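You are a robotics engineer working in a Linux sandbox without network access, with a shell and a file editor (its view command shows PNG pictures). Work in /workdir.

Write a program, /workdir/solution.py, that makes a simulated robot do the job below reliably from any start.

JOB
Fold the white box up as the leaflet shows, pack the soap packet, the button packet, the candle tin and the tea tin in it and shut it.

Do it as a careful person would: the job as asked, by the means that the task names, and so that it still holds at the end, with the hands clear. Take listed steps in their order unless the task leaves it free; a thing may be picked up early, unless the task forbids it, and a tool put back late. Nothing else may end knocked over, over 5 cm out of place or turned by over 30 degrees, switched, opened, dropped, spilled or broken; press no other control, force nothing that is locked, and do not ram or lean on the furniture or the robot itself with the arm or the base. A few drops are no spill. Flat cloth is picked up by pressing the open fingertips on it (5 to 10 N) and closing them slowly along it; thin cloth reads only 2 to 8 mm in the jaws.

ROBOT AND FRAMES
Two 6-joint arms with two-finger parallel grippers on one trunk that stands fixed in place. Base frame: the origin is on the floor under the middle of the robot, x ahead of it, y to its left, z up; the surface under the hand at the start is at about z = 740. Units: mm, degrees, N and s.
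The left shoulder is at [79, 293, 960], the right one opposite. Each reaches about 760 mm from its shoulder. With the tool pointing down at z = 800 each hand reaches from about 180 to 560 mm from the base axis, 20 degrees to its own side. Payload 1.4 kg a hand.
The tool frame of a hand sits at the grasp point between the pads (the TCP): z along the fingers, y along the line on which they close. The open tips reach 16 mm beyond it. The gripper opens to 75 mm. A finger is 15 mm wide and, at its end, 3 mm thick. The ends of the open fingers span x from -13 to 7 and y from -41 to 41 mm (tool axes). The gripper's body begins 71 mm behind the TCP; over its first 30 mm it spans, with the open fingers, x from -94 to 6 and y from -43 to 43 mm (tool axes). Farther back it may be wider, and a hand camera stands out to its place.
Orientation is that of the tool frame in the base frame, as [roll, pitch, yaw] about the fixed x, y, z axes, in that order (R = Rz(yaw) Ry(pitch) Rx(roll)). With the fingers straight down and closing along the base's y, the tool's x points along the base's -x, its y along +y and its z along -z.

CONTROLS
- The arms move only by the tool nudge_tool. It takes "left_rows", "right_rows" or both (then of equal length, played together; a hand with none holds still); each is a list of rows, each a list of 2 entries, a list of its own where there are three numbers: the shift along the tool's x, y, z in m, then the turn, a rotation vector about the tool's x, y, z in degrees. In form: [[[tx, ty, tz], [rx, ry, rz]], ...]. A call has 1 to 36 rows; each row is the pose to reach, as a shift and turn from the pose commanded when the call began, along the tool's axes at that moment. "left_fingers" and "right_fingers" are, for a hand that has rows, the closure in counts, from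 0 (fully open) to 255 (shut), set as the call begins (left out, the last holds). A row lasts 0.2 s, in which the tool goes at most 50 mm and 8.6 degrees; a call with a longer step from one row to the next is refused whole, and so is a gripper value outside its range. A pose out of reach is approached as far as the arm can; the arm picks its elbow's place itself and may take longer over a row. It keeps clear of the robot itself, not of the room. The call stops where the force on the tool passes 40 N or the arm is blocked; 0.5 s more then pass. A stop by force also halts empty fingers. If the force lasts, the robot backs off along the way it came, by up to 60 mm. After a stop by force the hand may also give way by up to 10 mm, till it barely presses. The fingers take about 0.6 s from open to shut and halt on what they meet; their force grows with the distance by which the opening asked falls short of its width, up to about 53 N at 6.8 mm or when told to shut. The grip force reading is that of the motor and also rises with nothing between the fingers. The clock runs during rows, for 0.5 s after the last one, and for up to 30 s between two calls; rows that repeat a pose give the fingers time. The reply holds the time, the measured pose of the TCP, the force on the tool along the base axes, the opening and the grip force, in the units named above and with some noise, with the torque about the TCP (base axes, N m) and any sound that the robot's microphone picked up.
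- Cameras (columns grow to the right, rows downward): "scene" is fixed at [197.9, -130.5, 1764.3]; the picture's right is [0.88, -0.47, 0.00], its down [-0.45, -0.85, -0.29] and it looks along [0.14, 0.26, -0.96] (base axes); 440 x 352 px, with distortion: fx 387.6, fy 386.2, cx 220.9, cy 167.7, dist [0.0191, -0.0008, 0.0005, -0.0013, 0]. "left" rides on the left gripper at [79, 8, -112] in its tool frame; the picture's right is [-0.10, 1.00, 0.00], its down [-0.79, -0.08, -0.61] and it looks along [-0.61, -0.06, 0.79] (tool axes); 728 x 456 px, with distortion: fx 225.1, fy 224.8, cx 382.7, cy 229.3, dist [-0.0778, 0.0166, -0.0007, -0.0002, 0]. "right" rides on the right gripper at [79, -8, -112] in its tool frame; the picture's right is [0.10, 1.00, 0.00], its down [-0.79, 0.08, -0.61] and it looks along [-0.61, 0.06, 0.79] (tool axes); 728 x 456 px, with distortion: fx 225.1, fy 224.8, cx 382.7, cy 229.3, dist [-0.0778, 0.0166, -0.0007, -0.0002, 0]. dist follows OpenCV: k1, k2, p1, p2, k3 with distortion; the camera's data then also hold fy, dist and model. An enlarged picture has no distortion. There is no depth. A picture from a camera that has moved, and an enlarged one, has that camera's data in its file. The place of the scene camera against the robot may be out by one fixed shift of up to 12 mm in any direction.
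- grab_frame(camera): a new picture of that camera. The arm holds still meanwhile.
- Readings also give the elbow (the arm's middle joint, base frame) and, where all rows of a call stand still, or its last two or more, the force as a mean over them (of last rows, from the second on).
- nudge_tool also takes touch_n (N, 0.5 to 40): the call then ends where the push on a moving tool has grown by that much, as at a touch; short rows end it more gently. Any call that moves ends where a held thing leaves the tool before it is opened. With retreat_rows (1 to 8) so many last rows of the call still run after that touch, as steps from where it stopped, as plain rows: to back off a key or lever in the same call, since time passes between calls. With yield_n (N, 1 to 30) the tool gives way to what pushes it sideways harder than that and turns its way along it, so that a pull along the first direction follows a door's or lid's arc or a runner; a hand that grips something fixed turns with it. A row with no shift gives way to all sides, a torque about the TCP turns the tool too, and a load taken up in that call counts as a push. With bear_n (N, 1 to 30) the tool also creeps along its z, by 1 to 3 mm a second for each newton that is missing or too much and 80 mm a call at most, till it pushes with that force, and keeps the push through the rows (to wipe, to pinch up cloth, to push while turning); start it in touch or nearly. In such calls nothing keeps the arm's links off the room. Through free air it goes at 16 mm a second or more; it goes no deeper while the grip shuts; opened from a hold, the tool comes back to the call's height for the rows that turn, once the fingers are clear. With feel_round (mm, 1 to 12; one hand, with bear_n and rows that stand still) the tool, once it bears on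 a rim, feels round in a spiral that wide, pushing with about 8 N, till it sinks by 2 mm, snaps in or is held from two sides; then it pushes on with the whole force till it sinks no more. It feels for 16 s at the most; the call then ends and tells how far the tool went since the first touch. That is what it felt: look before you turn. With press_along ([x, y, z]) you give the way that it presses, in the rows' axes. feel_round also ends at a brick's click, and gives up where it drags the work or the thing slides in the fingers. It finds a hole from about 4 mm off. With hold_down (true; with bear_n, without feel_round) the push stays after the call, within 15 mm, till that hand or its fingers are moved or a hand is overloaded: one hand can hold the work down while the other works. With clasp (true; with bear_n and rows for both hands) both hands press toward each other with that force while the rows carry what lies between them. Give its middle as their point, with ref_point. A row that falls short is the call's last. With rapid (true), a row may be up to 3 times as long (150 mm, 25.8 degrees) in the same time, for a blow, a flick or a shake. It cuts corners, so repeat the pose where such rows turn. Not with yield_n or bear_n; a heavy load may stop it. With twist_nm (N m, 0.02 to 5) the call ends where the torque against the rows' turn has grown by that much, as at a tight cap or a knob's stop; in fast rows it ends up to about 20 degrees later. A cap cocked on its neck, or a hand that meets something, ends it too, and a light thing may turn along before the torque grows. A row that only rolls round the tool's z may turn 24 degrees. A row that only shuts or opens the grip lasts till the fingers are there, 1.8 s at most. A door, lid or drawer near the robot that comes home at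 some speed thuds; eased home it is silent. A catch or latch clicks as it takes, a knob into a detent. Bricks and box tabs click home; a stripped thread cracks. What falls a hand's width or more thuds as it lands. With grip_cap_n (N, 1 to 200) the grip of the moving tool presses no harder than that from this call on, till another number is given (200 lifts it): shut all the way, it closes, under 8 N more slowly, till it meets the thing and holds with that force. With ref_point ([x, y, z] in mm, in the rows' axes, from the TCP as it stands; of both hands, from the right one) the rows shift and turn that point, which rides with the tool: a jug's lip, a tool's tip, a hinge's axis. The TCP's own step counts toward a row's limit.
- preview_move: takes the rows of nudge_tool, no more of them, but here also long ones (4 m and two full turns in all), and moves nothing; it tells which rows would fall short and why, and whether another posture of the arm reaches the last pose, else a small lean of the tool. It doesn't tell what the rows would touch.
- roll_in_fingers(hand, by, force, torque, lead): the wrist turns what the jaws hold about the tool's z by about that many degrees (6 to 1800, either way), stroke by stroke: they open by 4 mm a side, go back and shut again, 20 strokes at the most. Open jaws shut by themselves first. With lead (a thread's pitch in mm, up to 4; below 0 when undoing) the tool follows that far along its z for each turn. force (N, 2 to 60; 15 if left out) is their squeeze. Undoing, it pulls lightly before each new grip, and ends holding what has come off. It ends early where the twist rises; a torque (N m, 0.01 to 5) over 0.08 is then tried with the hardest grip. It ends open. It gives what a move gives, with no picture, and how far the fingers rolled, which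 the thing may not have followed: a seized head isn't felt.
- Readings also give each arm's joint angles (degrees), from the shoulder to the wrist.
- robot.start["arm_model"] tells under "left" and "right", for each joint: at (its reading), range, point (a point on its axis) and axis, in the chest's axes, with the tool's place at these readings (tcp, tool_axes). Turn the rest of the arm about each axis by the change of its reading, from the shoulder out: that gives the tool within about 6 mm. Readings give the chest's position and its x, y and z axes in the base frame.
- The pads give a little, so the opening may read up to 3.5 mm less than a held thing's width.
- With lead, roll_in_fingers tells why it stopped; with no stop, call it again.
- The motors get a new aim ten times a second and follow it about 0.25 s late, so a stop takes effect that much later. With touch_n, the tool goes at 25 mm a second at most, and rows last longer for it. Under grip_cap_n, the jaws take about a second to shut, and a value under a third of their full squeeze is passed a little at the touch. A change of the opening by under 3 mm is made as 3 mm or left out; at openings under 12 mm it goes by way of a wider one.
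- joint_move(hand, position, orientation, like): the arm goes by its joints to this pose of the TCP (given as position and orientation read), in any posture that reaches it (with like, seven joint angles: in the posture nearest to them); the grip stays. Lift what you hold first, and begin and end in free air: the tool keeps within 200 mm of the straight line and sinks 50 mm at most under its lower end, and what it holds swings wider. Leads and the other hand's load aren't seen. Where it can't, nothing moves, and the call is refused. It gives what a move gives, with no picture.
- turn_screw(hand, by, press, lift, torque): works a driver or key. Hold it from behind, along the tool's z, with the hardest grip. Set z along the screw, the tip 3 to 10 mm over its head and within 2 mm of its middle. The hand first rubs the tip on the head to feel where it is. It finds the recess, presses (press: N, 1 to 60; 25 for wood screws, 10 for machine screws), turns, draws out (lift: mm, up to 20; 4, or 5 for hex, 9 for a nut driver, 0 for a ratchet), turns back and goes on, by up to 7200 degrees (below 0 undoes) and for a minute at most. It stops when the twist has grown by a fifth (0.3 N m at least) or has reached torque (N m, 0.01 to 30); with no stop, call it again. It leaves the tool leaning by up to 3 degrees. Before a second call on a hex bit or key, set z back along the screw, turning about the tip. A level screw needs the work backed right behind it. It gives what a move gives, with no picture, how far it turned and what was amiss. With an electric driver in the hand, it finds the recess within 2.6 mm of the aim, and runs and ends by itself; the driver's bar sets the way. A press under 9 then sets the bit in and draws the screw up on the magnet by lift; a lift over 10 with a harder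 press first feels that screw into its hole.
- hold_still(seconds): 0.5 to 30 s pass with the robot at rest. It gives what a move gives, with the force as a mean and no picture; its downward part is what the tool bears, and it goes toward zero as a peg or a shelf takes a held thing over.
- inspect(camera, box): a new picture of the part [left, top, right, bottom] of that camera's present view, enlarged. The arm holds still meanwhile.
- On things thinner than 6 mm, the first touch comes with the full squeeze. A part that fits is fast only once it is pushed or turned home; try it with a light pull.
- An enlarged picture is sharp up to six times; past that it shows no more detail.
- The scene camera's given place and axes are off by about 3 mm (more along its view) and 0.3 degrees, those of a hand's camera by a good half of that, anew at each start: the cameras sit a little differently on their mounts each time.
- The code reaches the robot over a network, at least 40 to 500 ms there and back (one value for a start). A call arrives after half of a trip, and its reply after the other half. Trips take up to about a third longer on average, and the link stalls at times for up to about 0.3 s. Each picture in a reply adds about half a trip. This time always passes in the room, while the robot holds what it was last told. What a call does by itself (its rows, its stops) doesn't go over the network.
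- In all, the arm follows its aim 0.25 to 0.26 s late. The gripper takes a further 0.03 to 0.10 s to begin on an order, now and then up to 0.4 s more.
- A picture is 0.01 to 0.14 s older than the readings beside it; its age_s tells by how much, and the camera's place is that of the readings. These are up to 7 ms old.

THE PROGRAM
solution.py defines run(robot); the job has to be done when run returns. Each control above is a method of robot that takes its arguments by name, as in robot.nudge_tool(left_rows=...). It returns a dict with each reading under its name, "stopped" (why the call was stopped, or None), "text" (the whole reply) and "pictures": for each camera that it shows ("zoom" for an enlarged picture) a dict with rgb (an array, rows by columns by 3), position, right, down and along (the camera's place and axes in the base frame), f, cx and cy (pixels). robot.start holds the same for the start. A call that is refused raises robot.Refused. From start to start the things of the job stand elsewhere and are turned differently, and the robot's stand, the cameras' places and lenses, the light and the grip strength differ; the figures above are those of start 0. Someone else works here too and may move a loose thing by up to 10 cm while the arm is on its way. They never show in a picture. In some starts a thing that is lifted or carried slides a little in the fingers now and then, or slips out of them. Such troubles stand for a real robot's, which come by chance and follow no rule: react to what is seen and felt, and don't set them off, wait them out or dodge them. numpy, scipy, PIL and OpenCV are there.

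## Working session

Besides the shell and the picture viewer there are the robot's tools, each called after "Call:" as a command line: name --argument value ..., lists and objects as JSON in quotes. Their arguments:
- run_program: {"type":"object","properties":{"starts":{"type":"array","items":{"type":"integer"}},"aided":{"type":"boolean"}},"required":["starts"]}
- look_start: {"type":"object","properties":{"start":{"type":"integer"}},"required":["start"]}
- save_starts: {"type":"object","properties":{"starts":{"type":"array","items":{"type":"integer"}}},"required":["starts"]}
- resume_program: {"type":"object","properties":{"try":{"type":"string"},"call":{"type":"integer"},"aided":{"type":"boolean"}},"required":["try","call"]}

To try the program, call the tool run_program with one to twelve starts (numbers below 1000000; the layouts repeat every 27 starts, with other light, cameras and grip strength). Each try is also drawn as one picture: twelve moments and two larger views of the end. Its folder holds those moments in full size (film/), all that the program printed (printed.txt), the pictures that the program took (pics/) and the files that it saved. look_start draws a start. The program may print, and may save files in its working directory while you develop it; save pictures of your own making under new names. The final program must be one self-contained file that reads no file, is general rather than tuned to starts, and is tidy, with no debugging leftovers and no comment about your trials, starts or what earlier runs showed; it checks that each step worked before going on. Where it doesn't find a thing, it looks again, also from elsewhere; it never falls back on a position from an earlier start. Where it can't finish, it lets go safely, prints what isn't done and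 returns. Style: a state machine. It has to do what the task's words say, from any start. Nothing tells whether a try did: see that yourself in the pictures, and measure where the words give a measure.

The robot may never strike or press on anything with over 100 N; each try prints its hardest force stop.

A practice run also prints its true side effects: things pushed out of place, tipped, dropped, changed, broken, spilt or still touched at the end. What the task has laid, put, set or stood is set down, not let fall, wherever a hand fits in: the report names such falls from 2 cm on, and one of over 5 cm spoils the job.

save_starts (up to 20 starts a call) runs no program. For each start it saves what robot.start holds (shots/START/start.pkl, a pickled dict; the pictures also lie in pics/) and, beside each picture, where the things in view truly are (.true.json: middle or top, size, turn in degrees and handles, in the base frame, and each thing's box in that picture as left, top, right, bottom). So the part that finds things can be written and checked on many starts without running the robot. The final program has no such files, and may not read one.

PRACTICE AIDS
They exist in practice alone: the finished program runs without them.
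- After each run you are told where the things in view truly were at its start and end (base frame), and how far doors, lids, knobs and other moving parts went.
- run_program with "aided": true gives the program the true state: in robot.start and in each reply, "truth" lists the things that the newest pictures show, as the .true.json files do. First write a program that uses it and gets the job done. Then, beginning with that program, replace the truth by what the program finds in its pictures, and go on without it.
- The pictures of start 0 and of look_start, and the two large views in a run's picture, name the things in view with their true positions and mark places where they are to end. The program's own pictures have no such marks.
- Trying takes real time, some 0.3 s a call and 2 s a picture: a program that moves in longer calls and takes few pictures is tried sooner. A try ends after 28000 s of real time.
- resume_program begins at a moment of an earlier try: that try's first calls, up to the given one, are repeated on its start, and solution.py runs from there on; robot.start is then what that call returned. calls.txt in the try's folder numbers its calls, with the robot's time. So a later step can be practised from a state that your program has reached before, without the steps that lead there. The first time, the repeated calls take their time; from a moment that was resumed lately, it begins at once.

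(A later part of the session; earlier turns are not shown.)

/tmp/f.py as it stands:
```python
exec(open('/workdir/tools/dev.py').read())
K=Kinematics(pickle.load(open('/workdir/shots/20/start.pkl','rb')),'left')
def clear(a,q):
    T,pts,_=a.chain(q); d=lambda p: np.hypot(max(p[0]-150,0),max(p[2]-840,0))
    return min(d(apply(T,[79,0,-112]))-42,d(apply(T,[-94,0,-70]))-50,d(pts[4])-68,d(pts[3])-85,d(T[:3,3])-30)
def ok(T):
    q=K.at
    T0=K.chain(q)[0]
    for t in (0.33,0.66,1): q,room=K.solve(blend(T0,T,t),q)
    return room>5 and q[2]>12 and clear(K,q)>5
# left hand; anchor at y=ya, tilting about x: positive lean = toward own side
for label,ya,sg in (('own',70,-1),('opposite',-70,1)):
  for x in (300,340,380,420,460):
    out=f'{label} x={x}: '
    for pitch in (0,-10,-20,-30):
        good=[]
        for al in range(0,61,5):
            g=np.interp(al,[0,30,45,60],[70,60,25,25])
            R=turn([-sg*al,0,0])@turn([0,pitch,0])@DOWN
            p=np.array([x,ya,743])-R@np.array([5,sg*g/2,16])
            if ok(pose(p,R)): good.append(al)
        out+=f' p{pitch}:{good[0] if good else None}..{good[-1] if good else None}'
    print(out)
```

```bash
cd /workdir && wc -l exp/*.py && cat exp/lab.py
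```

```text
   20 exp/e1.py
   12 exp/e10.py
   10 exp/e11.py
   23 exp/e12.py
   10 exp/e13.py
   19 exp/e14.py
   21 exp/e15.py
   16 exp/e16.py
   11 exp/e17.py
   32 exp/e18.py
   14 exp/e19.py
   26 exp/e2.py
   35 exp/e20.py
   40 exp/e21.py
   36 exp/e22.py
    8 exp/e23.py
   20 exp/e24.py
   39 exp/e25.py
   39 exp/e26.py
   49 exp/e27.py
   16 exp/e28.py
   54 exp/e29.py
   12 exp/e3.py
   32 exp/e30.py
   28 exp/e31.py
   16 exp/e4.py
   17 exp/e5.py
   19 exp/e6.py
   18 exp/e7.py
   13 exp/e8.py
    7 exp/e9.py
  357 exp/lab.py
  105 exp/old_prims.py
 1174 total


class Lab:
    tips = {}
    def __init__(s, robot, state=None):
        s.robot = Counting(robot); s.rig = Rig(s.robot); s.shots = []
        if state is None:
            b = true_place(robot.start['truth'])
            s.tr = Tracker(s.rig, Box(pose([*b['centre'][:2], 740], turn([0, 0, b['yaw'] + 90]))))
    @classmethod
    def resume(cls, robot, blob):
        s = cls.__new__(cls); n, s.rig, s.tr = load(base64.b64decode(blob))
        s.robot = s.rig.robot = Counting(robot, n); s.shots = []
        for a in s.rig.arms.values(): a.strain = getattr(a, 'strain', np.zeros(6))
        return s
    def mark(s, name):
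        robot, reply = s.rig.robot, s.rig.reply; s.rig.robot = s.rig.reply = None
        dump((s.robot.n, s.rig, s.tr), f'mark_{name}.pkl')
        s.rig.robot, s.rig.reply = robot, reply
        print('mark', name, 'call', s.robot.n)
    def B(s, T):
        return [s.tr.box.place @ t for t in T] if isinstance(T, list) else s.tr.box.place @ T
    def go(s, left=None, right=None, **kw):
        if 'pushes' in kw: kw['pushes'] = {h: p if p is KEEP else (np.array(p[0], float) @ s.tr.box.place[:3, :3].T, p[1]) for h, p in kw['pushes'].items()}
        stop = s.rig.move({h: s.B(p) for h, p in (('left', left), ('right', right)) if p is not None}, **kw)
        if stop: print('STOP', stop)
        for k in s.rig.reply:
            if not k.startswith(('left', 'right', 'chest', 'stop')) and k not in ('stopped', 'text', 'time_s', 'truth', 'pictures'): print('!!', k, s.rig.reply[k])
    def say(s, label, hands=HANDS):
        t = s.robot.truth or []; b = true_place(t); out = f'[{s.robot.n}] {label}: '
        if b: out += f"({b['centre'][0]:.0f},{b['centre'][1]:.0f},{b['yaw']+90:.0f}{',z%d t%d' % (b['centre'][2], b['tilt']) if b['tilt'] or b['centre'][2] > 742 else ''}) "
        old = s.__dict__.setdefault('said', {}); new = {k: v for k, v in true_angles(t).items() if abs(v - old.get(k, 0)) > 0.9}; old |= new
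        out += ' '.join(f'{abbr(k)}={v:.0f}' for k, v in sorted(new.items()))
        for h in hands:
            a = s.rig.arms[h]; I = inverse(s.tr.box.place); tip = np.array(s.tips.get(h, TIP))
            out += f" | {h[0]} tip {apply(I @ a.place, tip)} lag {apply(I @ a.place, tip) - apply(I @ a.aim, tip)} push {I[:3, :3] @ a.push(tip)} "
        print(out)
    def snap(s, cam, at=None, half=70, label=''):
        if at is None:
            pic = s.robot.grab_frame(camera=cam)['pictures'][cam]
        else:
            v = s.last_view(cam); p = s.tr.box.point(*at); c = v.project(p); k = half * v.focal[0] / np.linalg.norm(p - v.eye)
            H, W = v.grey.shape; a = W / H
            c = np.clip(c, [min(k * a, W / 2), min(k, H / 2)], [max(W - k * a, W / 2), max(H - k, H / 2)])
            box = [max(0, c[0] - k * a), max(0, c[1] - k), min(W, c[0] + k * a), min(H, c[1] + k)]
            pic = s.robot.inspect(camera=cam, box=[int(x) for x in box])['pictures']['zoom']
        return s.tr.shot(cam, pic)
    def last_view(s, cam):
        v = View(s.tr.first[cam] | {'rgb': np.zeros((*s.tr.first[cam]['shape'], 3), np.uint8)})
        v.camera = cam
        if cam != 'scene': v.q, v.on_hand = s.rig.arms[cam].q, s.tr.first[cam]['on_hand']
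        s.tr.seat(v, np.zeros(6)); return v
    def calibrate(s):
        s.tr.first = {}
        for cam, pic in s.robot.start['pictures'].items():
            s.tr.first[cam] = {k: v for k, v in pic.items() if k != 'rgb'} | {'shape': pic['rgb'].shape[:2]}
            if cam != 'scene': s.tr.first[cam]['on_hand'] = inverse(s.rig.arms[cam].reading) @ View(pic).told
        P0 = s.tr.spread.copy(); V = []
        y0 = s.tr.box.place[1, 3]
        for k, (p, lean, yaw) in enumerate([((390, 110, 150), (0, 10), 0), ((340, 130, 70), (-10, 35), -45), ((500, 90, 70), (-25, 25), 20),
                                   ((470, 120, 110), (0, 15), -60), ((340, 80, 60), (-25, 20), 10), ((410, 100, 60), (10, 20), -10)]):
            s.rig.move({h: tool(np.array(p) * [1, SIDE[h], 1] + [0, y0, 740], (lean[0], lean[1] * SIDE[h]), yaw * SIDE[h]) for h in HANDS}, dwell=1)
            for h in HANDS:
                V.append(s.snap(h)); s.tr.fit(V[-1:], (30, 20, 12, 7, 4, 3, 2) if k < 2 else (8, 5, 3, 2))
        s.tr.spread = P0; share = s.tr.fit(V, (3, 2, 2))
        print('calibrated', round(share, 2), s.tr.box.place[:3, 3], turn_of(s.tr.box.place), [(s.rig.arms[h].offsets, s.rig.arms[h].base[:3, 3], s.tr.mounts[h][:3, 3]) for h in HANDS])

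BALL = np.array([1.5, 0, 13.0])
def hold(L, hand, u, v, lean, force=14.0, yaw=0):
    L.go(**{hand: [tool((u, v, 65), lean, yaw), tool((u, v, 12), lean, yaw)]}, gaps={hand: 0})
    L.go(**{hand: tool((u, v, 0), lean, yaw)}, speed=30, pushes={hand: ((0, 0, -1.0), TIP)}, dwell=1)
    L.go(**{hand: tool((u, v, 2), lean, yaw)}, pushes={hand: ((0, 0, -force), TIP)}, dwell=1)
def unhold(L, hand, up=65):
    a = L.rig.arms[hand]
    L.rig.move({hand: a.aim}); L.rig.move({hand: pose([0, 0, up]) @ a.aim})
def tip_of(L, hand, tip): return apply(inverse(L.tr.box.place) @ L.rig.arms[hand].place, tip)
def look(L, shift=3.0, cams=HANDS):
    views = [L.snap(c) for c in cams[:1]]; t = true_angles(L.robot.truth)
    for c in cams[1:]: views.append(L.snap(c)); t |= true_angles(L.robot.truth)
    L.tr.box = L.tr.box.folded(t); b = true_place(L.robot.truth)
    if b: L.tr.box = Box(pose([*b['centre'][:2], 740], turn([0, 0, b['yaw'] + 90])), L.tr.box.angles); shift = 2
    L.tr.doubt(shift, shift / 3)
    share = L.tr.fit(views, (5, 3, 2)); b = true_place(L.robot.truth)
    print(f'[{L.robot.n}] look {share:.2f}', L.tr.box.place[:3, 3], turn_of(L.tr.box.place)[2].round(1), 'true', b and (b['centre'], b['yaw'] + 90), ' '.join(f'{abbr(k)}={v:.0f}' for k, v in sorted(L.tr.box.angles.items()) if abs(v) > 0.6))
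    robot, reply = L.rig.robot, L.rig.reply; L.rig.robot = L.rig.reply = None
    dump((L.tr, views, t, b), f'look_{L.robot.n}.pkl'); L.rig.robot, L.rig.reply = robot, reply

def facing(L, hand, c, lean=0.0, pitch=0.0):
    """Tool axes that close along a crease's outward direction, and the side (+-1 in tool y) of the outer finger."""
    flip = np.sign((L.tr.box.place[:3, :3] @ c.out)[1])
    return turn(-c.axis * lean) @ turn(flip * c.out * pitch) @ np.array([np.cross(flip * c.out, -Z), flip * c.out, -Z]).T, flip
def pry(L, hand, name, goal=24, press=22, squeeze=14, slide=0.0, depth=None, rest=None):
    c = Crease(L.tr.box, name); r = depth or c.depth; a = L.rig.arms[hand]; G = 74
    R0, flip = facing(L, hand, c)
    inner = lambda g: np.array([1.5, -flip * (g / 2 + 1), 16])
    def P(anchor, tilt, g):
        R = turn(c.axis * tilt) @ R0
        return pose(anchor - R @ inner(g), R)
    anchor = c.point + slide * c.axis + (r + 4 - G - 1) * c.out + CARD / 2 * Z
    a0 = -np.degrees(CARD / G) - 0.8
    push = lambda g, f=press: {hand: ((0, 0, -f), inner(g))}
    L.tips[hand] = inner(G)
    L.go(**{hand: [P(anchor + 55 * Z, 0, G), P(anchor + 10 * Z, a0, G)]}, gaps={hand: G}, grip_cap_n=squeeze)
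    L.go(**{hand: P(anchor - 3 * Z, a0, G)}, speed=30, pushes=push(0, 1.0), dwell=1)
    L.go(**{hand: P(anchor, a0, G - 4)}, speed=30, pushes=push(G * 0.8), dwell=1)
    L.go(**{hand: P(anchor, a0, G - 4)}, gaps={hand: G - 14}, grip_cap_n=squeeze, pushes=push(G * 0.8), dwell=3)
    g = a.gap; L.tips[hand] = inner(g); L.say(f"{name} squeezed gap {g}", [hand])
    anchor[:2] = tip_of(L, hand, inner(g))[:2]; back = g + 1 - r
    def state(t):
        d = np.array([back + r * np.cos(np.radians(t)), r * np.sin(np.radians(t)) - CARD])
        return np.degrees(np.arctan2(d[1], d[0])), np.hypot(*d) - 1
    L.go(**{hand: [P(anchor, *state(t)) for t in np.linspace(0, goal, 5)[1:]]}, spin=12, pushes=push(g * 1.2), dwell=2); L.say(f'   gap {a.gap}', [])
    L.go(**{hand: P(anchor, state(goal)[0], G)}, gaps={hand: 75}, pushes=push(G), dwell=1)
    L.go(**{hand: [P(anchor, state(goal)[0], G), P(anchor + 55 * Z, 0, G)]}); L.say(name + ' pried', [])
def sweep(L, hand, name, goal, radius, lean=40, slide=0.0, depth=None, wait=0, leave=True, pitch=0, step=18, G=75, verbose=False):
    c = Crease(L.tr.box, name); depth = depth or c.depth
    R, flip = facing(L, hand, c, lean, pitch)
    tip = np.array([1.5, flip * (G / 2 + 1.5), 14.5]); L.tips[hand] = tip
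    P = lambda p: pose(p + slide * c.axis - R @ tip, R)
    A = lambda t: P(c.at(t, radius, 2))
    start = c.point + (depth + 10) * c.out
    L.go(**{hand: [P(start + 50 * Z), P(start + 10 * Z)]}, gaps={hand: G})
    L.go(**{hand: P(start)}, speed=30, pushes={hand: ((0, 0, -1.0), tip)}, dwell=1)
    L.go(**{hand: P(start + 1.5 * Z - 16 * c.out)}, speed=20, pushes={hand: (-2.5 * c.out - 1.0 * Z, tip)}, dwell=1); L.say(name + ' in', [hand])
    T, last = 2.0, 8
    for t in [18] + list(np.linspace(30, goal, 1 + int(np.ceil((goal - 30) / step)))) + [goal]:
        ts = np.linspace(last, t, 3)[1:]; last = t
        L.go(**{hand: [A(t) for t in ts]}, speed=40, pushes={hand: ([T * c.onward(t) - (2 if t < 40 else 0) * c.along(t) for t in ts], tip)}, dwell=1)
        a = c.angle_of(tip_of(L, hand, tip), 2); f = L.tr.box.place[:3, :3].T @ L.rig.arms[hand].push(tip); T = min(f @ c.onward(a), 8.0)
        if verbose or t == goal: L.say(f'   {t:.0f} reads {a:.0f} r {np.linalg.norm(np.cross(tip_of(L, hand, tip) - c.point, c.axis)):.0f} ax {-f @ c.along(a):.1f} tr {T:.1f}', [])
    if wait: L.robot.hold_still(seconds=wait)
    if not leave: return
    back = 0.6 * (goal - 11) - 20
    L.go(**{hand: [A(t) for t in np.linspace(goal, back, 6)] + [P(c.at(back, radius, 12) + 40 * Z)]}, speed=80); L.say(name + ' rests', [])
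def item(L, name):
    for t in L.robot.truth:
        if t['name'].startswith(name): L.items[name] = t
    return L.items[name]
def carry(L, hand, name, p, yaw, to, yaw2, level=740.0, opening=62):
    h = 3.5; A = lambda q, y, z: tool((*q[:2], z), (0, 0), y)
    L.rig.move({hand: [A(p, yaw, 805), A(p, yaw, 770)]}, gaps={hand: 70})
    L.rig.move({hand: A(p, yaw, 740 + h + 2)}, speed=50, dwell=1)
    z = apply(L.rig.arms[hand].place, TIP)[2]
    L.rig.grip({hand: 0}, grip_cap_n=12); L.rig.move({hand: L.rig.arms[hand].aim}, dwell=3); print(name, 'gap', L.rig.arms[hand].gap, 'z', round(z, 1))
    L.rig.move({hand: [A(p, yaw, 815), A(to, yaw2, 815), A(to, yaw2, level + 20)]}, spin=50)
    L.rig.move({hand: A(to, yaw2, level + z - 740 - 3)}, speed=30, dwell=1)
    L.rig.grip({hand: opening}); L.rig.move({hand: A(to, yaw2, 815)})
def relook(L, hand, v, u=0):
    L.go(**{hand: tool((u, v, 100), (0, SIDE[hand] * 12))}); look(L, 6.0, (hand,))
def twist(L, hand, name, goal, first=None, flip=1, r=38, low=30, verbose=True, via=[]):
    a = L.rig.arms[hand]; parent = PANELS[name][0]; t0 = L.tr.box.angles[name]; L.tips[hand] = TIP
    first = t0 if first is None else max(first, t0)
    def P(t, lean, up=0, at=None):
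        c = Crease(L.tr.box.folded({parent: lean}), name); z = c.axis * -np.sign(c.axis[2]); x = -flip * c.along(t)
        R = np.array([x, np.cross(z, x), z]).T
        p = c.point + r * c.along(t if at is None else at) + z * (23.5 - low) + up * Z
        return pose(p - R @ TIP, R)
    s0 = L.tr.box.angles[parent]; s1 = 86
    L.go(**{hand: via + [P(first, s1, 36, t0 - 8), P(first, s1, 0, t0 - 8)]}, gaps={hand: 50}, speed=100, spin=60, dwell=1); L.say(name + ' over', [hand])
    L.go(**{hand: [P(first, s1, 0, t0), P(first, s1)]}, gaps={hand: 0}, grip_cap_n=30, speed=20, dwell=4); L.say(f'  gripped {a.gap}', [hand])
    ths = np.linspace(first, goal, 13)[1:]
    for ts in ths.reshape(3, 4) if verbose else [ths]:
        L.go(**{hand: [P(t, s1) for t in ts]}, spin=40, dwell=1); L.say(f'  {ts[-1]:.0f} gap {a.gap}', [hand])
    rest = 0.6 * (goal - 11)
    L.go(**{hand: [P(t, s1) for t in np.linspace(goal, rest + 10, 5)[1:]]}, spin=50, dwell=1)
    L.go(**{hand: P(rest + 10, s1)}, gaps={hand: 30}, dwell=2)
    L.go(**{hand: P(rest + 10, s1, 40)}); L.say(name + ' rests', [])

def drag(L, spots, x, y, heading, force=5.0, leans=None):
    goal = pose([x, y, 740], turn([0, 0, heading])); start = L.tr.box.place
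    T = {h: upright(L, (*p, 0), (leans or {}).get(h, (0, SIDE[h] * 15))) for h, p in spots.items()}
    L.go(**{h: [pose(62 * Z) @ t, pose(10 * Z) @ t] for h, t in T.items()}, gaps=dict.fromkeys(T, 0))
    L.go(**T, speed=30, pushes={h: ((0, 0, -1.0), TIP) for h in T}, dwell=1)
    L.go(**T, speed=30, pushes={h: ((0, 0, -force), TIP) for h in T}, dwell=1); pass
    paths, pushes = {}, {}
    for h, p in spots.items():
        R = (start @ T[h])[:3, :3]; pts = np.array([apply(blend(start, goal, t), [*p, 0]) for t in np.linspace(0, 1, 10)])
        paths[h] = [pose(q - R @ TIP, R) for q in pts]
        pushes[h] = ([0.4 * force * unit(d) - force * Z for d in np.gradient(pts, axis=0)], TIP)
    L.rig.move(paths, speed=50, pushes=pushes, dwell=1); L.tr.box = Box(goal, L.tr.box.angles)
    more = {h: pose(np.r_[(L.rig.arms[h].aim - L.rig.arms[h].place)[:2, 3], 0]) @ paths[h][-1] for h in T}
    L.rig.move(more, speed=50, pushes={h: (pushes[h][0][-1], TIP) for h in T}, dwell=1); L.say('dragged', [])
    L.rig.move({h: L.rig.arms[h].aim for h in T}, pushes={h: ((0, 0, -force), TIP) for h in T})
    L.rig.move({h: L.rig.arms[h].aim for h in T}); L.rig.move({h: pose(62 * Z) @ L.rig.arms[h].aim for h in T}); L.say('let go', [])
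def both(L, shift=6.0, u=0):
    L.go(left=tool((u, 110, 90), (0, 12)), right=tool((u, -110, 90), (0, -12))); look(L, shift)
def park(L, hand): L.rig.move({hand: tool((330, SIDE[hand] * 290, 860), (0, SIDE[hand] * 10))})
OTHER = {'left': 'right', 'right': 'left'}

def upright(L, p, lean=(0, 0), yaw=0):
    """Pose in the box frame of a hand whose lean and yaw are given in the base frame."""
    return inverse(L.tr.box.place) @ tool(apply(L.tr.box.place, p), lean, yaw)
def hold(L, hand, u, v, lean, force=14.0, yaw=0):
    T = lambda w: upright(L, (u, v, w), lean, yaw)
    L.go(**{hand: [T(65), T(12)]}, gaps={hand: 0})
    L.go(**{hand: T(0)}, speed=30, pushes={hand: ((0, 0, -1.0), TIP)}, dwell=1)
    L.go(**{hand: T(2)}, pushes={hand: ((0, 0, -force), TIP)}, dwell=1)
def both(L, shift=6.0, x=None, y=0):
    x = x or L.tr.box.place[0, 3]
    L.rig.move({h: tool((x, y + SIDE[h] * 110, 830), (0, SIDE[h] * 12)) for h in HANDS}); look(L, shift)

def shift(L, hand, side, x, y, heading, u=0):
    goal = pose([x, y, 740], turn([0, 0, heading])); start = L.tr.box.place; s = SIDE[side]; L.tips[hand] = TIP
    v = s * (96.5 + 35 * np.cos(np.radians(L.tr.box.angles[side + ' side'])) / 2); T = lambda w: tool((u, v, w), (0, -s * 0), 0)
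    L.go(**{hand: [T(70), T(27)]}, gaps={hand: 44}, speed=100, dwell=1)
    L.rig.grip({hand: 0}, grip_cap_n=30); print('side gap', L.rig.arms[hand].gap)
    L.rig.move({hand: [blend(start, goal, t) @ T(27) for t in np.linspace(0, 1, 8)[1:]]}, speed=70, spin=25, dwell=1)
    L.tr.box = Box(goal, L.tr.box.angles); L.rig.grip({hand: 36}); L.go(**{hand: T(70)}); L.say('shifted', [])
def push_to(L, hand, R, tip, pts, normal, F, label, **kw):
    """Move a tip through points, pushing with F along the normals; gives the force measured along the last one."""
    L.tips[hand] = tip
    L.go(**{hand: [pose(p - R @ tip, R) for p in pts]}, speed=40, pushes={hand: ([F * n for n in normal], tip)}, dwell=1, **kw)
    f = L.tr.box.place[:3, :3].T @ L.rig.arms[hand].push(tip); L.say(label, [hand])
    return f @ normal[-1]
def roll_point(phi, th, rho, behind=1.5):
    """Point behind the inner wall's outer face, its push direction; box frame."""
    d = lambda a: np.array([-np.cos(np.radians(a)), 0, np.sin(np.radians(a))])
    n = d(phi + th + 90)
    return np.array([-69.2, 0, 1.4]) + 47 * d(phi) + 6.8 * d(phi + th / 2) + rho * d(phi + th) - (1.4 + behind) * n, n
def pry(L, hand, name, goal=24, press=22, squeeze=14, slide=0.0, depth=None, inward=0.0, shift=0.0):
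    c = Crease(L.tr.box, name); c.point = c.point + shift * c.out; r = depth or c.depth; a = L.rig.arms[hand]; G = 74
    R0, flip = facing(L, hand, c)
    inner = lambda g: np.array([1.5, -flip * (g / 2 + 1), 16])
    def P(anchor, tilt, g):
        R = turn(c.axis * tilt) @ R0
        return pose(anchor - R @ inner(g), R)
    anchor = c.point + slide * c.axis + (r + 4 - G - 1) * c.out + CARD / 2 * Z
    a0 = -np.degrees(CARD / G) - 0.8
    push = lambda g, f=press, i=0: {hand: (-f * Z - i * c.out, inner(g))}
    L.tips[hand] = inner(G)
    L.go(**{hand: [P(anchor + 55 * Z, 0, G), P(anchor + 10 * Z, a0, G)]}, gaps={hand: G}, grip_cap_n=squeeze)
    L.go(**{hand: P(anchor - 3 * Z, a0, G)}, speed=30, pushes=push(0, 1.0), dwell=1)
    L.go(**{hand: P(anchor, a0, G - 4)}, speed=30, pushes=push(G * 0.8), dwell=1)
    L.go(**{hand: P(anchor, a0, G - 4)}, gaps={hand: G - 22}, grip_cap_n=squeeze, pushes=push(G * 0.8), dwell=3)
    g = a.gap; L.tips[hand] = inner(g); L.say(f"{name} squeezed gap {g}", [hand])
    anchor[:2] = tip_of(L, hand, inner(g))[:2]; back = g + 1 - r
    def state(t):
        d = np.array([back + r * np.cos(np.radians(t)), r * np.sin(np.radians(t)) - CARD])
        return np.degrees(np.arctan2(d[1], d[0])), np.hypot(*d) - 1
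    L.go(**{hand: [P(anchor, *state(t)) for t in np.linspace(0, goal, 5)[1:]]}, spin=14, pushes=push(g * 1.2, press, inward), dwell=2); L.say(f'   gap {a.gap}', [hand])
    L.go(**{hand: P(anchor, state(goal)[0], G)}, gaps={hand: 75}, pushes=push(G), dwell=1)
    L.go(**{hand: [P(anchor, state(goal)[0], G), P(anchor + 55 * Z, 0, G)]}); L.say(name + ' pried', [])
def angles(L): return ' '.join(f'{k}={v:.1f}' for k, v in true_angles(L.robot.truth).items() if k in ('front', 'rim', 'inner', 'back', 'lid', 'flap'))
def grab(L, hand, name, at, yaw, cap=30, opening=40, low=27):
    """Grip a standing wall from above at (u, v); yaw in the box frame. Gives the pose in the box frame."""
    T = lambda w: tool((*at, w), (0, 0), yaw); L.tips[hand] = TIP
    L.go(**{hand: [T(85), T(68)]}, gaps={hand: opening}, spin=60); L.go(**{hand: T(low)}, speed=80, dwell=1)
    L.rig.grip({hand: 0}, grip_cap_n=cap); print(name, 'gap', L.rig.arms[hand].gap)
    return T(low)
def under(L, hand, name, depth, lean, G, reach=12, slide=0.0):
    c = Crease(L.tr.box, name); R, flip = facing(L, hand, c, lean); tip = np.array([1.5, flip * (G / 2 + 1.5), 14.5]); L.tips[hand] = tip
    P = lambda r, w: pose(c.point + r * c.out + w * Z + slide * c.axis - R @ tip, R)
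    L.go(**{hand: [P(depth + 16, 50), P(depth + 16, 10)]}, gaps={hand: G})
    L.go(**{hand: [P(depth + 10, 2), P(depth - reach - 3, 2.5)]}, speed=40, dwell=1); L.say(name + ' under', [hand])
def swing(L, hand, name, goal, radius, lean, G, first=18, step=22, slide=0.0, verbose=True):
    c = Crease(L.tr.box, name); R, flip = facing(L, hand, c, lean); tip = L.tips[hand]
    A = lambda t: pose(c.at(t, radius, 2) + slide * c.axis - R @ tip, R)
    T, last = 2.0, first - 8
    for t in [first] + list(np.linspace(first, goal, 1 + int(np.ceil((goal - first) / step))))[1:] + [goal]:
        ts = np.linspace(last, t, 3)[1:]; last = t
        L.go(**{hand: [A(t) for t in ts]}, speed=50, pushes={hand: ([T * c.onward(t) - (1 if t < 40 else 0) * c.along(t) for t in ts], tip)}, dwell=1)
        a = c.angle_of(tip_of(L, hand, tip), 2); f = L.tr.box.place[:3, :3].T @ L.rig.arms[hand].push(tip); T = min(f @ c.onward(a), 8.0)
        if verbose or t == goal: L.say(f'   {t:.0f} reads {a:.0f} r {np.linalg.norm(np.cross(tip_of(L, hand, tip) - c.point, c.axis)):.0f} ax {-f @ c.along(a):.1f} tr {T:.1f}', [])
    return R, tip, A, T

def follow(L, hand, poses, label, **kw):
    L.go(**{hand: poses}, pushes={hand: KEEP}, dwell=1, **({'speed': 50} | kw)); L.say(label, [hand])
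def shift(L, hand, side, x, y, heading, u=0):
    goal = pose([x, y, 740], turn([0, 0, heading])); start = L.tr.box.place; s = SIDE[side]
    T = grab(L, hand, side, (u, s * (96.5 + 30 * np.cos(np.radians(L.tr.box.angles[side + ' side'])))), 0)
    L.rig.move({hand: [blend(start, goal, t) @ T for t in np.linspace(0, 1, 8)[1:]]}, speed=70, spin=30, dwell=1)
    L.tr.box = Box(goal, L.tr.box.angles); L.rig.grip({hand: 36}); L.go(**{hand: pose(45 * Z) @ T}); L.say('shifted', [])

def sync(L, hand):
    a = L.rig.arms[hand]; print('lag before', difference(a.reading, a.told)); T = a.reading
    L.rig.take(L.robot.joint_move(hand=hand, position=T[:3, 3].tolist(), orientation=Rotation.from_matrix(T[:3, :3]).as_euler('xyz', degrees=True).tolist()))
    a.played([(a.solve(T, a.q)[0], np.zeros(6))]); print('lag after', difference(a.reading, a.told))

def enter(L, hand, name, lean, G, slide=0.0, depth=None):
    c = Crease(L.tr.box, name); depth = depth or c.depth
    R, flip = facing(L, hand, c, lean); tip = np.array([1.5, flip * (G / 2 + 1.5), 14.5]); L.tips[hand] = tip
    P = lambda p: pose(p + slide * c.axis - R @ tip, R)
    start = c.point + (depth + 10) * c.out
    L.go(**{hand: [P(start + 50 * Z), P(start + 10 * Z)]}, gaps={hand: G}, grip_cap_n=200)
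    L.go(**{hand: P(start)}, speed=30, pushes={hand: ((0, 0, -1.0), tip)}, dwell=1)
    L.go(**{hand: P(start + 1.5 * Z - 16 * c.out)}, speed=20, pushes={hand: (-2.0 * c.out - 0.7 * Z, tip)}, dwell=1)
    return R, tip
def swing2(L, hand, name, goal, radius, R, tip, depth=None, slide=0.0, step=14, cap=8.0, verbose=True, T=2.0):
    c = Crease(L.tr.box, name); depth = depth or c.depth
    pad = np.degrees(np.arctan2(-R[2, 2], -R[:, 2] @ c.out))
    A = lambda t: pose(c.at(t, radius, 2) + slide * c.axis - R @ tip, R)
    def read():
        p = tip_of(L, hand, tip); a, r = c.angle_of(p, 2), np.linalg.norm(np.cross(p - c.point, c.axis))
        return a, r, max(a, pad - np.degrees(np.arcsin(np.clip(r * np.sin(np.radians(pad - a)) / depth, -1, 1)))) if a < pad else a
    a, r, al = read(); out = []
    for _ in range(30):
        t = min(goal, a + step); mid = (a + t) / 2
        pull = np.clip(0.2 * (radius - r), -2, 2) - (1.5 if al < 30 else 0)
        F = [T * c.onward(x + al - a) + pull * c.along(x + al - a) for x in (mid, t)]
        L.go(**{hand: [A(mid), A(t)]}, speed=50, pushes={hand: (F, tip)}, dwell=1)
        a, r, al = read(); f = L.tr.box.place[:3, :3].T @ L.rig.arms[hand].push(tip); T = float(np.clip(f @ c.onward(al), 0, cap))
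        out.append(f'{al:.0f}/{true_angles(L.robot.truth).get(name, -1):.0f} r{r:.0f} T{T:.1f}')
        if a > goal - 3: break
    print(name, ' | '.join(out if verbose else out[-2:]))
    return c, A, a
def leave(L, hand, c, A, a, radius, R, tip, slide=0.0):
    back = 0.6 * (a - 11) - 20
    L.go(**{hand: [A(t) for t in np.linspace(a, back, 6)] + [pose(c.at(back, radius, 12) + 40 * Z + slide * c.axis - R @ tip, R)]}, speed=80); L.say('rests', [])
def fold(L, hand, name, goal, radius, lean=40, G=34, slide=0.0, wait=0, **kw):
    R, tip = enter(L, hand, name, lean, G, slide)
    c, A, a = swing2(L, hand, name, goal, radius, R, tip, slide=slide, **kw)
    if wait: L.robot.hold_still(seconds=wait)
    leave(L, hand, c, A, a, radius, R, tip, slide)

def pry(L, hand, name, goal=24, press=22, squeeze=14, slide=0.0, inward=5.0):
    c = Crease(L.tr.box, name); r = c.depth; a = L.rig.arms[hand]; G = 74
    R0, flip = facing(L, hand, c)
    inner = lambda g: np.array([1.5, -flip * (g / 2 + 1), 16])
    def P(anchor, tilt, g):
        R = turn(c.axis * tilt) @ R0
        return pose(anchor - R @ inner(g), R)
    anchor = c.point + slide * c.axis + (r + 4 - G - 1) * c.out + CARD / 2 * Z
    a0 = -np.degrees(CARD / G) - 0.8
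    push = lambda g, f=press, i=0: {hand: (-f * Z - i * c.out, inner(g))}
    L.tips[hand] = inner(G)
    L.go(**{hand: [P(anchor + 55 * Z, 0, G), P(anchor + 10 * Z, a0, G)]}, gaps={hand: G}, grip_cap_n=squeeze)
    L.go(**{hand: P(anchor - 3 * Z, a0, G)}, speed=30, pushes=push(0, 1.0), dwell=1)
    L.go(**{hand: P(anchor, a0, G - 4)}, speed=30, pushes=push(G * 0.8), dwell=1)
    L.go(**{hand: P(anchor, a0, G - 4)}, speed=30, pushes=push(G * 0.8, press, inward), dwell=1)
    L.go(**{hand: P(anchor, a0, G - 4)}, gaps={hand: G - 22}, grip_cap_n=squeeze, pushes=push(G * 0.8, press, inward), dwell=3)
    g = a.gap; L.tips[hand] = inner(g); L.say(f"   squeezed gap {g}", [hand])
    anchor[:2] = tip_of(L, hand, inner(g))[:2]; back = g + 1 - r
    def state(t):
        d = np.array([back + r * np.cos(np.radians(t)), r * np.sin(np.radians(t)) - CARD])
        return np.degrees(np.arctan2(d[1], d[0])), np.hypot(*d) - 1
    L.go(**{hand: [P(anchor, *state(t)) for t in np.linspace(0, goal, 5)[1:]]}, spin=14, pushes=push(g * 1.2, press, inward), dwell=2); L.say(f'   gap {a.gap}', [hand])
    L.go(**{hand: P(anchor, *state(goal))}, pushes=push(g * 1.2))
    L.go(**{hand: P(anchor, state(goal)[0], G)}, gaps={hand: 75}, pushes=push(G), dwell=1)
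    L.go(**{hand: [P(anchor, state(goal)[0], G), P(anchor + 55 * Z, 0, G)]}); L.say(name + ' pried', [])

def ear(L, hand, name, gap=19, wait=3, r=43, low=22, G=52):
    c = Crease(L.tr.box, name); s = SIDE[name.split()[0]]; t0 = L.tr.box.angles[name]; a = L.rig.arms[hand]
    z = c.axis * -np.sign(c.axis[2]); R = np.array([-X, np.cross(z, -X), z]).T
    tip = np.array([1.5, -s * G / 2, 16]); L.tips[hand] = tip
    section = np.array([[5.5, 0, 0], [5.5, -s * 6, 0], [-20, 0, 0], [-20, -s * 6, 0]]) @ R.T
    foot = c.point + z * (23.5 - low)
    def P(t, up=0):
        n = c.onward(t); corner = section[np.argmax(section @ n)]
        return pose(foot + r * c.along(t) - CARD / 2 * n - (corner @ n) * n - 0.5 * (corner @ c.along(t)) * c.along(t) + up * Z - R @ tip, R)
    L.go(**{hand: [P(t0 - 16, 38), P(t0 - 16)]}, gaps={hand: G}, speed=100, grip_cap_n=200, dwell=1); L.say(name + ' beside', [hand])
    ts = np.linspace(t0, 138, 9)
    for part in (ts[:3], ts[3:6], ts[6:]):
        L.go(**{hand: [P(t) for t in part]}, speed=50, pushes={hand: ([1.2 * c.onward(t) for t in part], tip)}, dwell=1); L.say(f'  {part[-1]:.0f}', [hand])
    centre = foot - 36 * c.out + (gap / 2 - CARD / 2) * c.up
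    L.go(**{hand: pose(centre - R @ TIP, R)}, gaps={hand: gap}, dwell=3); L.robot.hold_still(seconds=wait); L.tips[hand] = TIP; L.say(f'  pinched {a.gap}', [hand])
    L.go(**{hand: pose(centre - R @ TIP, R)}, gaps={hand: G}, dwell=1); L.tips[hand] = tip
    L.go(**{hand: [P(t) for t in (138, 115, 95, 75)] + [P(75, 45)]}, speed=80); L.say(name + ' rests', [])
```

View /workdir/start0/pics/000_scene.png

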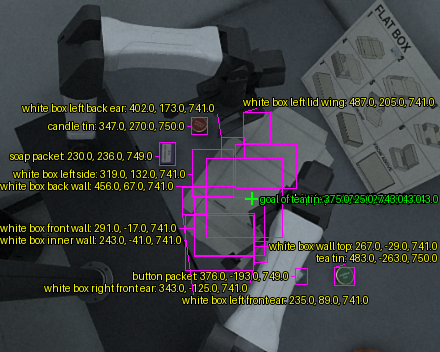

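```bash
cd /workdir && for f in e15 e22 e27 e29 e31; do echo "### $f"; cat exp/$f.py; done; cat old/src1/fold.py | sed -n 1,200p | grep -n "def drag" 
```

```text
### e15
def run(robot):
    L=Lab.resume(robot,BLOB)
    carry(L,'left','candle',(323,162),0,(290,390),0); carry(L,'left','soap',(405,237),-29,(400,390),0)
    drag(L,{'left':(0,115),'right':(0,-115)},338,0,0); both(L,12)
    for hand in HANDS:
        s=SIDE[hand]; H=OTHER[hand]; park(L,H)
        pry(L,hand,hand+' side'); relook(L,hand,s*100)
        L.go(**{hand:tool((0,s*170,90),(0,s*30))})
        hold(L,H,0,-s*25,(0,-s*20),14)
        sweep(L,hand,hand+' side',140,39,wait=8,verbose=hand=='left')
        unhold(L,H)
    both(L); L.mark('sides')
    for H in HANDS:
        s=SIDE[H]; hand=OTHER[H]
        L.go(**{H:tool((60,s*170,100),(0,s*25)),hand:tool((40,-s*130,80),(0,0))})
        hold(L,H,150,s*75,(-8,s*33),force=12)
        twist(L,hand,hand+' back ear',140,flip=1,verbose=H=='left')
        twist(L,hand,H+' front ear',148,flip=-1,via=[tool((-40,0,70),(0,-s*8),s*50)],verbose=H=='left')
        L.go(**{hand:[tool((-40,0,75),(0,-s*8),s*70),tool((0,-s*130,90),(0,-s*10),0)]},spin=60)
        unhold(L,H,70)
    both(L); L.mark('ears')
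### e22
def d(a): return np.array([-np.cos(np.radians(a)), 0, np.sin(np.radians(a))])
def roll_point(phi, rim, inner, rho, behind=1.5):
    return np.array([-69.2, 0, 1.4]) + 47 * d(phi) + 6.8 * d(phi + rim) + rho * d(phi + rim + inner) - (1.4 + behind) * d(phi + rim + inner + 90)
def raise_front(L):
    hand='right'; lean=48; G=30
    L.go(right=upright(L,(-190,0,80),(0,-30)))
    T=grab(L,'left','side',(20,102),-180)
    L.go(left=pose(20*Z)@T,dwell=1)
    under(L,hand,'front',99.5,lean,G,reach=9)
    L.go(left=pose(3*Z)@T,speed=50,dwell=1); L.rig.grip({'left':36}); L.go(left=pose(45*Z)@T)
    hold(L,'left',25,0,(0,28),18); look(L,6)
    R,tip,A,F=swing(L,hand,'front',96,92,lean,G,verbose=False); L.mark('up')
    B=np.array([-67.5,0,48.4]); F=3.5
    for t,r in ((108,46),(120,46),(133,46),(148,45),(163,43),(175,42)):
        F=min(7,push_to(L,hand,R,tip,[B+r*d(t)-2.9*d(t+90)],[d(t+90)],F,f'dir {t}'))
    pts=[roll_point(90,50,5,36),roll_point(70,40,0,36),roll_point(45,33,0,36,8)]
    L.go(right=[pose(p-R@tip,R) for p in pts+[pts[-1]+[-10,0,30]]],speed=80); L.say('released',[]); look(L,3,('right',)); L.mark('over')
def cage(L):
    hand='right'; c=Crease(L.tr.box,'front'); G=34; a=L.rig.arms[hand]
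    def P(p,lean,G):
        R,flip=facing(L,hand,c,lean); tip=np.array([1.5,-flip*(G/2+1.5),15]); L.tips[hand]=tip
        return pose(np.array(p,float)-R@tip,R)
    p=roll_point(48,36,0,22,12)
    L.go(right=[P(p+[-18,0,40],25,G),P(p,25,G)],gaps={hand:G},speed=100,grip_cap_n=200)
    for t in ((70,46,3),(86,58,6),(90,76,9),(90,92,12)):
        follow(L,hand,[P(roll_point(*t,20),20,G)],f'{t}')
    for lean,z in ((14,40),(8,31),(3,21),(0,14)):
        follow(L,hand,[P((-72.5+G*np.cos(np.radians(lean))+1.5,0,z),lean,G)],f'z {z}')
    L.mark('caged')
    L.go(right=P((-38,0,14),0,G),pushes={hand:((0,0,-12),TIP)},dwell=1); L.say('press',[hand])
    L.go(right=P((-38,0,14),0,G),pushes={hand:((0,0,-12),TIP)},gaps={hand:0},dwell=5); L.say(f'shut {a.gap}',[hand]); L.mark('shut')
    L.go(right=P((-48,0,14),0,G),pushes={hand:((0,0,-24),TIP)},gaps={hand:0},grip_cap_n=12,dwell=5); L.say(f'pressed {a.gap}',[hand])
    L.rig.move({hand:a.place}); L.rig.grip({hand:70}); L.say('open',[]); L.rig.move({hand:pose(60*Z)@a.aim}); L.say('released',[])
def run(robot):
    L=Lab.resume(robot,BLOB)
    raise_front(L); cage(L); unhold(L,'left'); both(L); L.mark('tray')
### e27
def wings(L):
    hand='right'; s=-1; H='left'; park(L,H); sync(L,hand)
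    pry(L,hand,hand+' wing',goal=29,squeeze=14,slide=s*4,inward=6)
    L.go(**{hand:tool((190,s*170,90),(0,s*30))})
    hold(L,H,185,-s*10,(-12,-s*22),16)
    fold(L,hand,hand+' wing',156,32,wait=5,slide=s*4,verbose=False); unhold(L,H)
    both(L,x=360); L.mark('wings')
def flap(L):
    park(L,'left'); shift(L,'right','right',325,-60,90,u=15); both(L,y=0); park(L,'right')
    pry(L,'left','flap',goal=29,squeeze=15,press=24,inward=6)
    L.go(left=upright(L,(320,0,90),(0,30)))
    hold(L,'right',185,0,(0,-27),20)
    fold(L,'left','flap',160,32,wait=5,verbose=False)
    unhold(L,'right',90); both(L,y=0); L.mark('flap')
def lid(L):
    hand='left'; L.go(left=upright(L,(280,0,100),(0,40))); G=75
    T=grab(L,'right','side',(35,-96.5),0); L.go(right=pose(25*Z)@T,dwell=1); L.say('lifted',[])
    c=Crease(L.tr.box,'back'); R,flip=facing(L,hand,c,45); tip=np.array([1.5,flip*(G/2+1.5),14.5]); L.tips[hand]=tip
    Q=lambda r,w: pose(c.point+r*c.out+w*Z-R@tip,R)
    L.go(left=[Q(200,50),Q(195,10)],gaps={hand:G}); L.go(left=[Q(185,3),Q(160,3)],speed=40,dwell=1); L.say('under',[hand])
    L.go(right=pose(2*Z)@T,speed=50,dwell=1); L.rig.grip({'right':36}); L.go(right=pose(45*Z)@T)
    hold(L,'right',0,0,(0,-32),18)
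    c,A,a=swing2(L,hand,'back',98,160,R,tip,depth=175,T=1.0,step=14); L.say('up',[hand]); L.robot.hold_still(seconds=5)
    L.go(left=[A(t) for t in np.linspace(a,30,6)]+[Q(230,90)],speed=100); L.say('rests',[])
    unhold(L,'right',90); L.mark('lid')
def pack(L):
    for hand,name,p,yaw,uv in (('left','soap',(400,388),0,(30,-48)),('right','button',(279,-283),14,(-24,48)),('left','candle',(290,387),0,(28,48)),('right','tea',(466,-270),0,(-24,-48))):
        park(L,OTHER[hand]); to=L.tr.box.point(*uv); A=lambda q,y,z: tool((*q[:2],z),(0,0),y); top=925 if hand=='left' else 820
        L.rig.move({hand:[A(p,yaw,top),A(p,yaw,770)]},gaps={hand:66}); L.rig.move({hand:A(p,yaw,747)},speed=50,dwell=1)
        z=apply(L.rig.arms[hand].place,TIP)[2]; L.rig.grip({hand:0},grip_cap_n=12); L.rig.move({hand:L.rig.arms[hand].aim},dwell=3); g=L.rig.arms[hand].gap
        L.rig.move({hand:[A(p,yaw,top),A((300,to[1]+20),0,top),A(to,0,815),A(to,0,765)]},spin=50); L.rig.move({hand:A(to,0,z)},speed=30,dwell=1)
        L.rig.grip({hand:g+9}); L.rig.move({hand:[A(to,0,815),A((300,to[1]+20),0,top),A((330,SIDE[hand]*290),0,top)]}); L.say(f'{name} {g}',[])
    L.mark('packed')
def close(L):
    hand='left'; H='right'; T=lambda w: upright(L,(-66,0,w),(0,-40))
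    L.go(right=[T(100),T(60)],gaps={H:0},grip_cap_n=200); L.go(right=T(48),speed=30,pushes={H:((0,0,-1.0),TIP)},dwell=1); L.go(right=T(50),pushes={H:((0,0,-14),TIP)},dwell=1); L.say('held',[H])
    c=Crease(L.tr.box,'back'); R,flip=facing(L,hand,c,55); L.tips[hand]=TIP
    L.go(left=[pose(p-R@TIP,R) for p in (c.at(45,230,20),c.at(30,200),c.at(35,150))],gaps={hand:0})
    swing2(L,hand,'back',92,150,R,TIP,depth=150,T=0.5); L.say('up',[hand])
    L.tr.box=L.tr.box.folded({'back':89}); c=Crease(L.tr.box,'lid'); T=1.5
    for t in (15,30,42,54,64,72,80,86,90,92):
        T=min(8,push_to(L,hand,R,TIP,[c.at(t,103,2)],[c.onward(t)],T,f'{t}'))
    L.mark('down')
    L.go(right=[upright(L,(-66,0,50),(0,-40)),upright(L,(-110,0,100),(0,-40))])
    push_to(L,hand,R,TIP,[c.at(90,103,2)],[-Z],12,'press')
    L.go(left=[pose(c.at(90,103,h)-R@TIP,R) for h in (2,70)],speed=50); L.say('off',[]); L.robot.hold_still(seconds=10); L.say('later',[])
def run(robot):
    L=Lab.resume(robot,BLOB)
    wings(L); flap(L); lid(L); pack(L); close(L)
### e29
def flap(L):
    park(L,'left'); shift(L,'right','right',325,-60,90,u=15); both(L,y=0); park(L,'right')
    pry(L,'left','flap',goal=29,squeeze=15,press=24,inward=6)
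    L.go(left=upright(L,(320,0,90),(0,30)))
    hold(L,'right',185,0,(0,-27),20)
    fold(L,'left','flap',106,32,wait=0,verbose=False)
    unhold(L,'right',90); both(L,y=0); L.mark('flap')
def lid(L):
    hand='left'; L.go(left=upright(L,(280,0,100),(0,40))); G=75
    T=grab(L,'right','side',(35,-96.5),0); L.go(right=pose(25*Z)@T,dwell=1); L.say('lifted',[])
    c=Crease(L.tr.box,'back'); R,flip=facing(L,hand,c,50); tip=np.array([1.5,flip*(G/2+1.5),14.5]); L.tips[hand]=tip
    Q=lambda r,w: pose(c.point+r*c.out+w*Z-R@tip,R)
    L.go(left=[Q(200,50),Q(195,10)],gaps={hand:G}); L.go(left=[Q(185,3),Q(160,3)],speed=40,dwell=1); L.say('under',[hand])
    L.go(right=pose(2*Z)@T,speed=50,dwell=1); L.rig.grip({'right':36}); L.go(right=pose(45*Z)@T)
    hold(L,'right',0,0,(0,-32),18)
    c,A,a=swing2(L,hand,'back',98,160,R,tip,depth=175,T=1.0,step=14,verbose=False); L.say('up',[hand]); L.robot.hold_still(seconds=5)
    L.go(left=[A(t) for t in np.linspace(a,30,6)]+[Q(230,90)],speed=100); L.say('rests',[])
    unhold(L,'right',90); L.mark('lid')
def pack(L):
    for hand,name,p,yaw,uv in (('left','soap',(400,388),0,(30,-48)),('right','button',(279,-283),14,(-24,48)),('left','candle',(290,387),0,(28,48)),('right','tea',(466,-270),0,(-24,-48))):
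        park(L,OTHER[hand]); to=L.tr.box.point(*uv); A=lambda q,y,z: tool((*q[:2],z),(0,0),y); top=925 if hand=='left' else 820
        L.rig.move({hand:[A(p,yaw,top),A(p,yaw,830)]},gaps={hand:66}); L.snap(hand); p=([t['centre'] for t in L.robot.truth if t['name'].startswith(name)]+[p])[0]
        L.rig.move({hand:[A(p,yaw,800),A(p,yaw,770)]}); L.rig.move({hand:A(p,yaw,747)},speed=50,dwell=1)
        z=apply(L.rig.arms[hand].place,TIP)[2]; L.rig.grip({hand:0},grip_cap_n=12); L.rig.move({hand:L.rig.arms[hand].aim},dwell=3); g=L.rig.arms[hand].gap
        L.rig.move({hand:[A(p,yaw,top),A((300,to[1]+20),0,top),A(to,0,815),A(to,0,765)]},spin=50); L.rig.move({hand:A(to,0,z)},speed=30,dwell=1)
        L.rig.grip({hand:g+9}); L.rig.move({hand:[A(to,0,815),A((300,to[1]+20),0,top),A((330,SIDE[hand]*290),0,top)]}); L.say(f'{name} {g}',[])
    L.mark('packed')
def close(L):
    hand='left'; H='right'; T=lambda u,w: upright(L,(u,0,w),(0,-50)); L.tips[H]=TIP
    L.go(right=[T(-65,100),T(-65,60)],gaps={H:0},grip_cap_n=200); L.go(right=T(-65,48),speed=30,pushes={H:((0,0,-1.0),TIP)},dwell=1); L.go(right=T(-65,50),pushes={H:((0,0,-12),TIP)},dwell=1); L.say('held',[H])
    c=Crease(L.tr.box,'back'); R,flip=facing(L,hand,c,55); L.tips[hand]=TIP; P=lambda p: pose(p-R@TIP,R)
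    L.go(left=[P(c.at(40,250)),P(c.at(22,210)),P(c.at(26,150))],gaps={hand:0})
    L.go(left=[P(c.at(t,150,2)) for t in (45,60,75,90)],speed=70,pushes={hand:([f*c.onward(t) for t,f in ((45,.3),(60,.5),(75,.8),(90,1.2))],TIP)})
    L.tr.box=L.tr.box.folded({'back':90}); c=Crease(L.tr.box,'lid'); ts=(15,30,42,56)
    L.go(left=[P(c.at(t,103,2)) for t in ts],speed=60,pushes={hand:([1.8*c.onward(t) for t in ts],TIP)},dwell=1); L.say('over',[hand]); L.mark('over')
    lid=c.angle_of(tip_of(L,hand,TIP),2); f0=L.tr.box.angles['flap']; print('reads',lid,f0)
    def on(l,f,h=2):
        k=Crease(L.tr.box.folded({'lid':l}),'flap'); p=k.at(f,27,h); return T(p[0],p[2]),k.onward(f)
    L.go(right=[T(-65,50),T(-110,75),T(-105,135),on(lid,f0,12)[0]]); L.go(right=on(lid+2,f0+4)[0],speed=30,pushes={H:((0,0,-1.0),TIP)},dwell=1); L.say('taken',[H])
    L.go(left=[P(c.at(lid,103,25)),P(np.array([95,0,90])),P(np.array([88,0,36]))]); L.go(left=P(np.array([72.5,0,36])),speed=30,dwell=1); L.say('backed')
    for l,f in ((62,75),(66,92),(67,106),(72,106),(78,104)):
        p,n=on(l,f); F=3.8*(f-f0)/(104-f0)*n[0]
        L.go(right=p,left=P(np.array([72.5,0,36])),speed=30,pushes={H:((F+0.4,0,-1.2),TIP),hand:((-F,0,0),TIP)},dwell=1); L.say(f'{l} {f}')
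    L.mark('tucked')
    L.go(right=[T(-75,60),T(-150,130)],left=P(np.array([72.5,0,36]))); L.say('away',[])
    L.go(left=[P(np.array([95,0,50])),P(np.array([80,0,110])),P(c.at(74,103,10))])
    for t,f in ((82,3),(90,3),(90,8)):
        L.go(left=P(c.at(t,103,2)),pushes={hand:((0,0,-f),TIP)},speed=30,dwell=1); L.say(f'{t} {f}',[hand])
    L.mark('shut')
    L.go(left=[P(c.at(90,103,h)) for h in (2,130)],speed=80); L.say('off',[])
    for k in (5,25,30): L.robot.hold_still(seconds=k); print(angles(L))
def run(robot):
    L=Lab.resume(robot,BLOB)
    flap(L); lid(L); pack(L); close(L)
### e31
def close(L):
    hand='left'; H='right'; v=0; T=lambda u,w: upright(L,(u,v,w),(0,-50)); L.tips[H]=TIP
    L.go(right=[T(-65,100),T(-65,60)],gaps={H:0},grip_cap_n=200); L.go(right=T(-65,48),speed=30,pushes={H:((0,0,-1.0),TIP)},dwell=1); L.go(right=T(-65,50),pushes={H:((0,0,-12),TIP)},dwell=1)
    c=Crease(L.tr.box,'back'); R,flip=facing(L,hand,c,55); L.tips[hand]=TIP; P=lambda p: pose(p+v*Y-R@TIP,R)
    L.go(left=[P(c.at(40,250)),P(c.at(22,210)),P(c.at(26,150))],gaps={hand:0})
    L.go(left=[P(c.at(t,150,2)) for t in (45,60,75,90)],speed=70,pushes={hand:([f*c.onward(t) for t,f in ((45,.3),(60,.5),(75,.8),(90,1.2))],TIP)})
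    L.tr.box=L.tr.box.folded({'back':90}); c=Crease(L.tr.box,'lid'); ts=(15,30,44,58)
    L.go(left=[P(c.at(t,103,2)) for t in ts],speed=60,pushes={hand:([1.8*c.onward(t) for t in ts],TIP)},dwell=1); L.say('over',[hand])
    lid=c.angle_of(tip_of(L,hand,TIP),6); f0=L.tr.box.angles['flap']; print('reads',lid,f0)
    tip=np.array([1.5,-37.5,15.5]); L.tips[H]=tip; RH=upright(L,(0,0,0),(0,-6))[:3,:3]; I=L.tr.box.place[:3,:3].T
    on=lambda l,f,h=0,r=28: Crease(L.tr.box.folded({'lid':l}),'flap').at(f,r,h)
    Q=lambda p: pose(p-40*Y-RH@tip,RH)
    L.go(right=[T(-65,50),T(-110,75),T(-115,150)]); L.mark('over')
    L.go(right=[Q(on(lid,f0,25)+[-10,0,0]),Q(on(lid,f0,12))],gaps={H:75}); L.go(right=Q(on(lid+4,f0+6)),speed=30,dwell=1); L.say('taken',[H])
    B=np.array([72.5,-40,36]); L.go(left=[P(c.at(lid,103,25)),P(np.array([110,0,100])),P(B+[16,0,0])]); L.go(left=P(B),speed=30,dwell=1); L.say('backed')
    for l,f in ((63,76),(66,88),(67,98),(67,106),(68,106),(73,106),(76,106)):
        F=np.clip(I@L.rig.arms[H].push(tip),-5,5)*[1,0,1]; F[0]+=0.5*(f<107 and l<68)
        L.go(right=Q(on(l,f)),left=P(B),speed=30,pushes={H:(F,tip),hand:((-F[0],0,0),TIP)},dwell=1); L.say(f'{l} {f}')
    L.mark('tucked')
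    up=np.array([1.5,37.5,15.5]); L.tips[H]=up; R2=upright(L,(0,0,0),(0,0))[:3,:3]; U=lambda t: pose(c.at(t,80)-40*Y-R2@up,R2)
    L.go(right=U(76),left=P(B),speed=30,dwell=1); L.say('upper',[H])
    for t,f in ((84,3),(90,3),(90,8)):
        L.go(right=U(t),pushes={H:((0,0,-f),up)},speed=30,dwell=1); L.say(f'{t} {f}',[H])
    L.mark('shut')
    L.go(right=[U(90),pose([0,0,130])@U(90)],left=[P(B),P(B+[80,0,40])],speed=80); L.say('off',[])
    for k in (5,25,30): L.robot.hold_still(seconds=k); print(angles(L))
def run(robot):
    L=Lab.resume(robot,BLOB); close(L)
```

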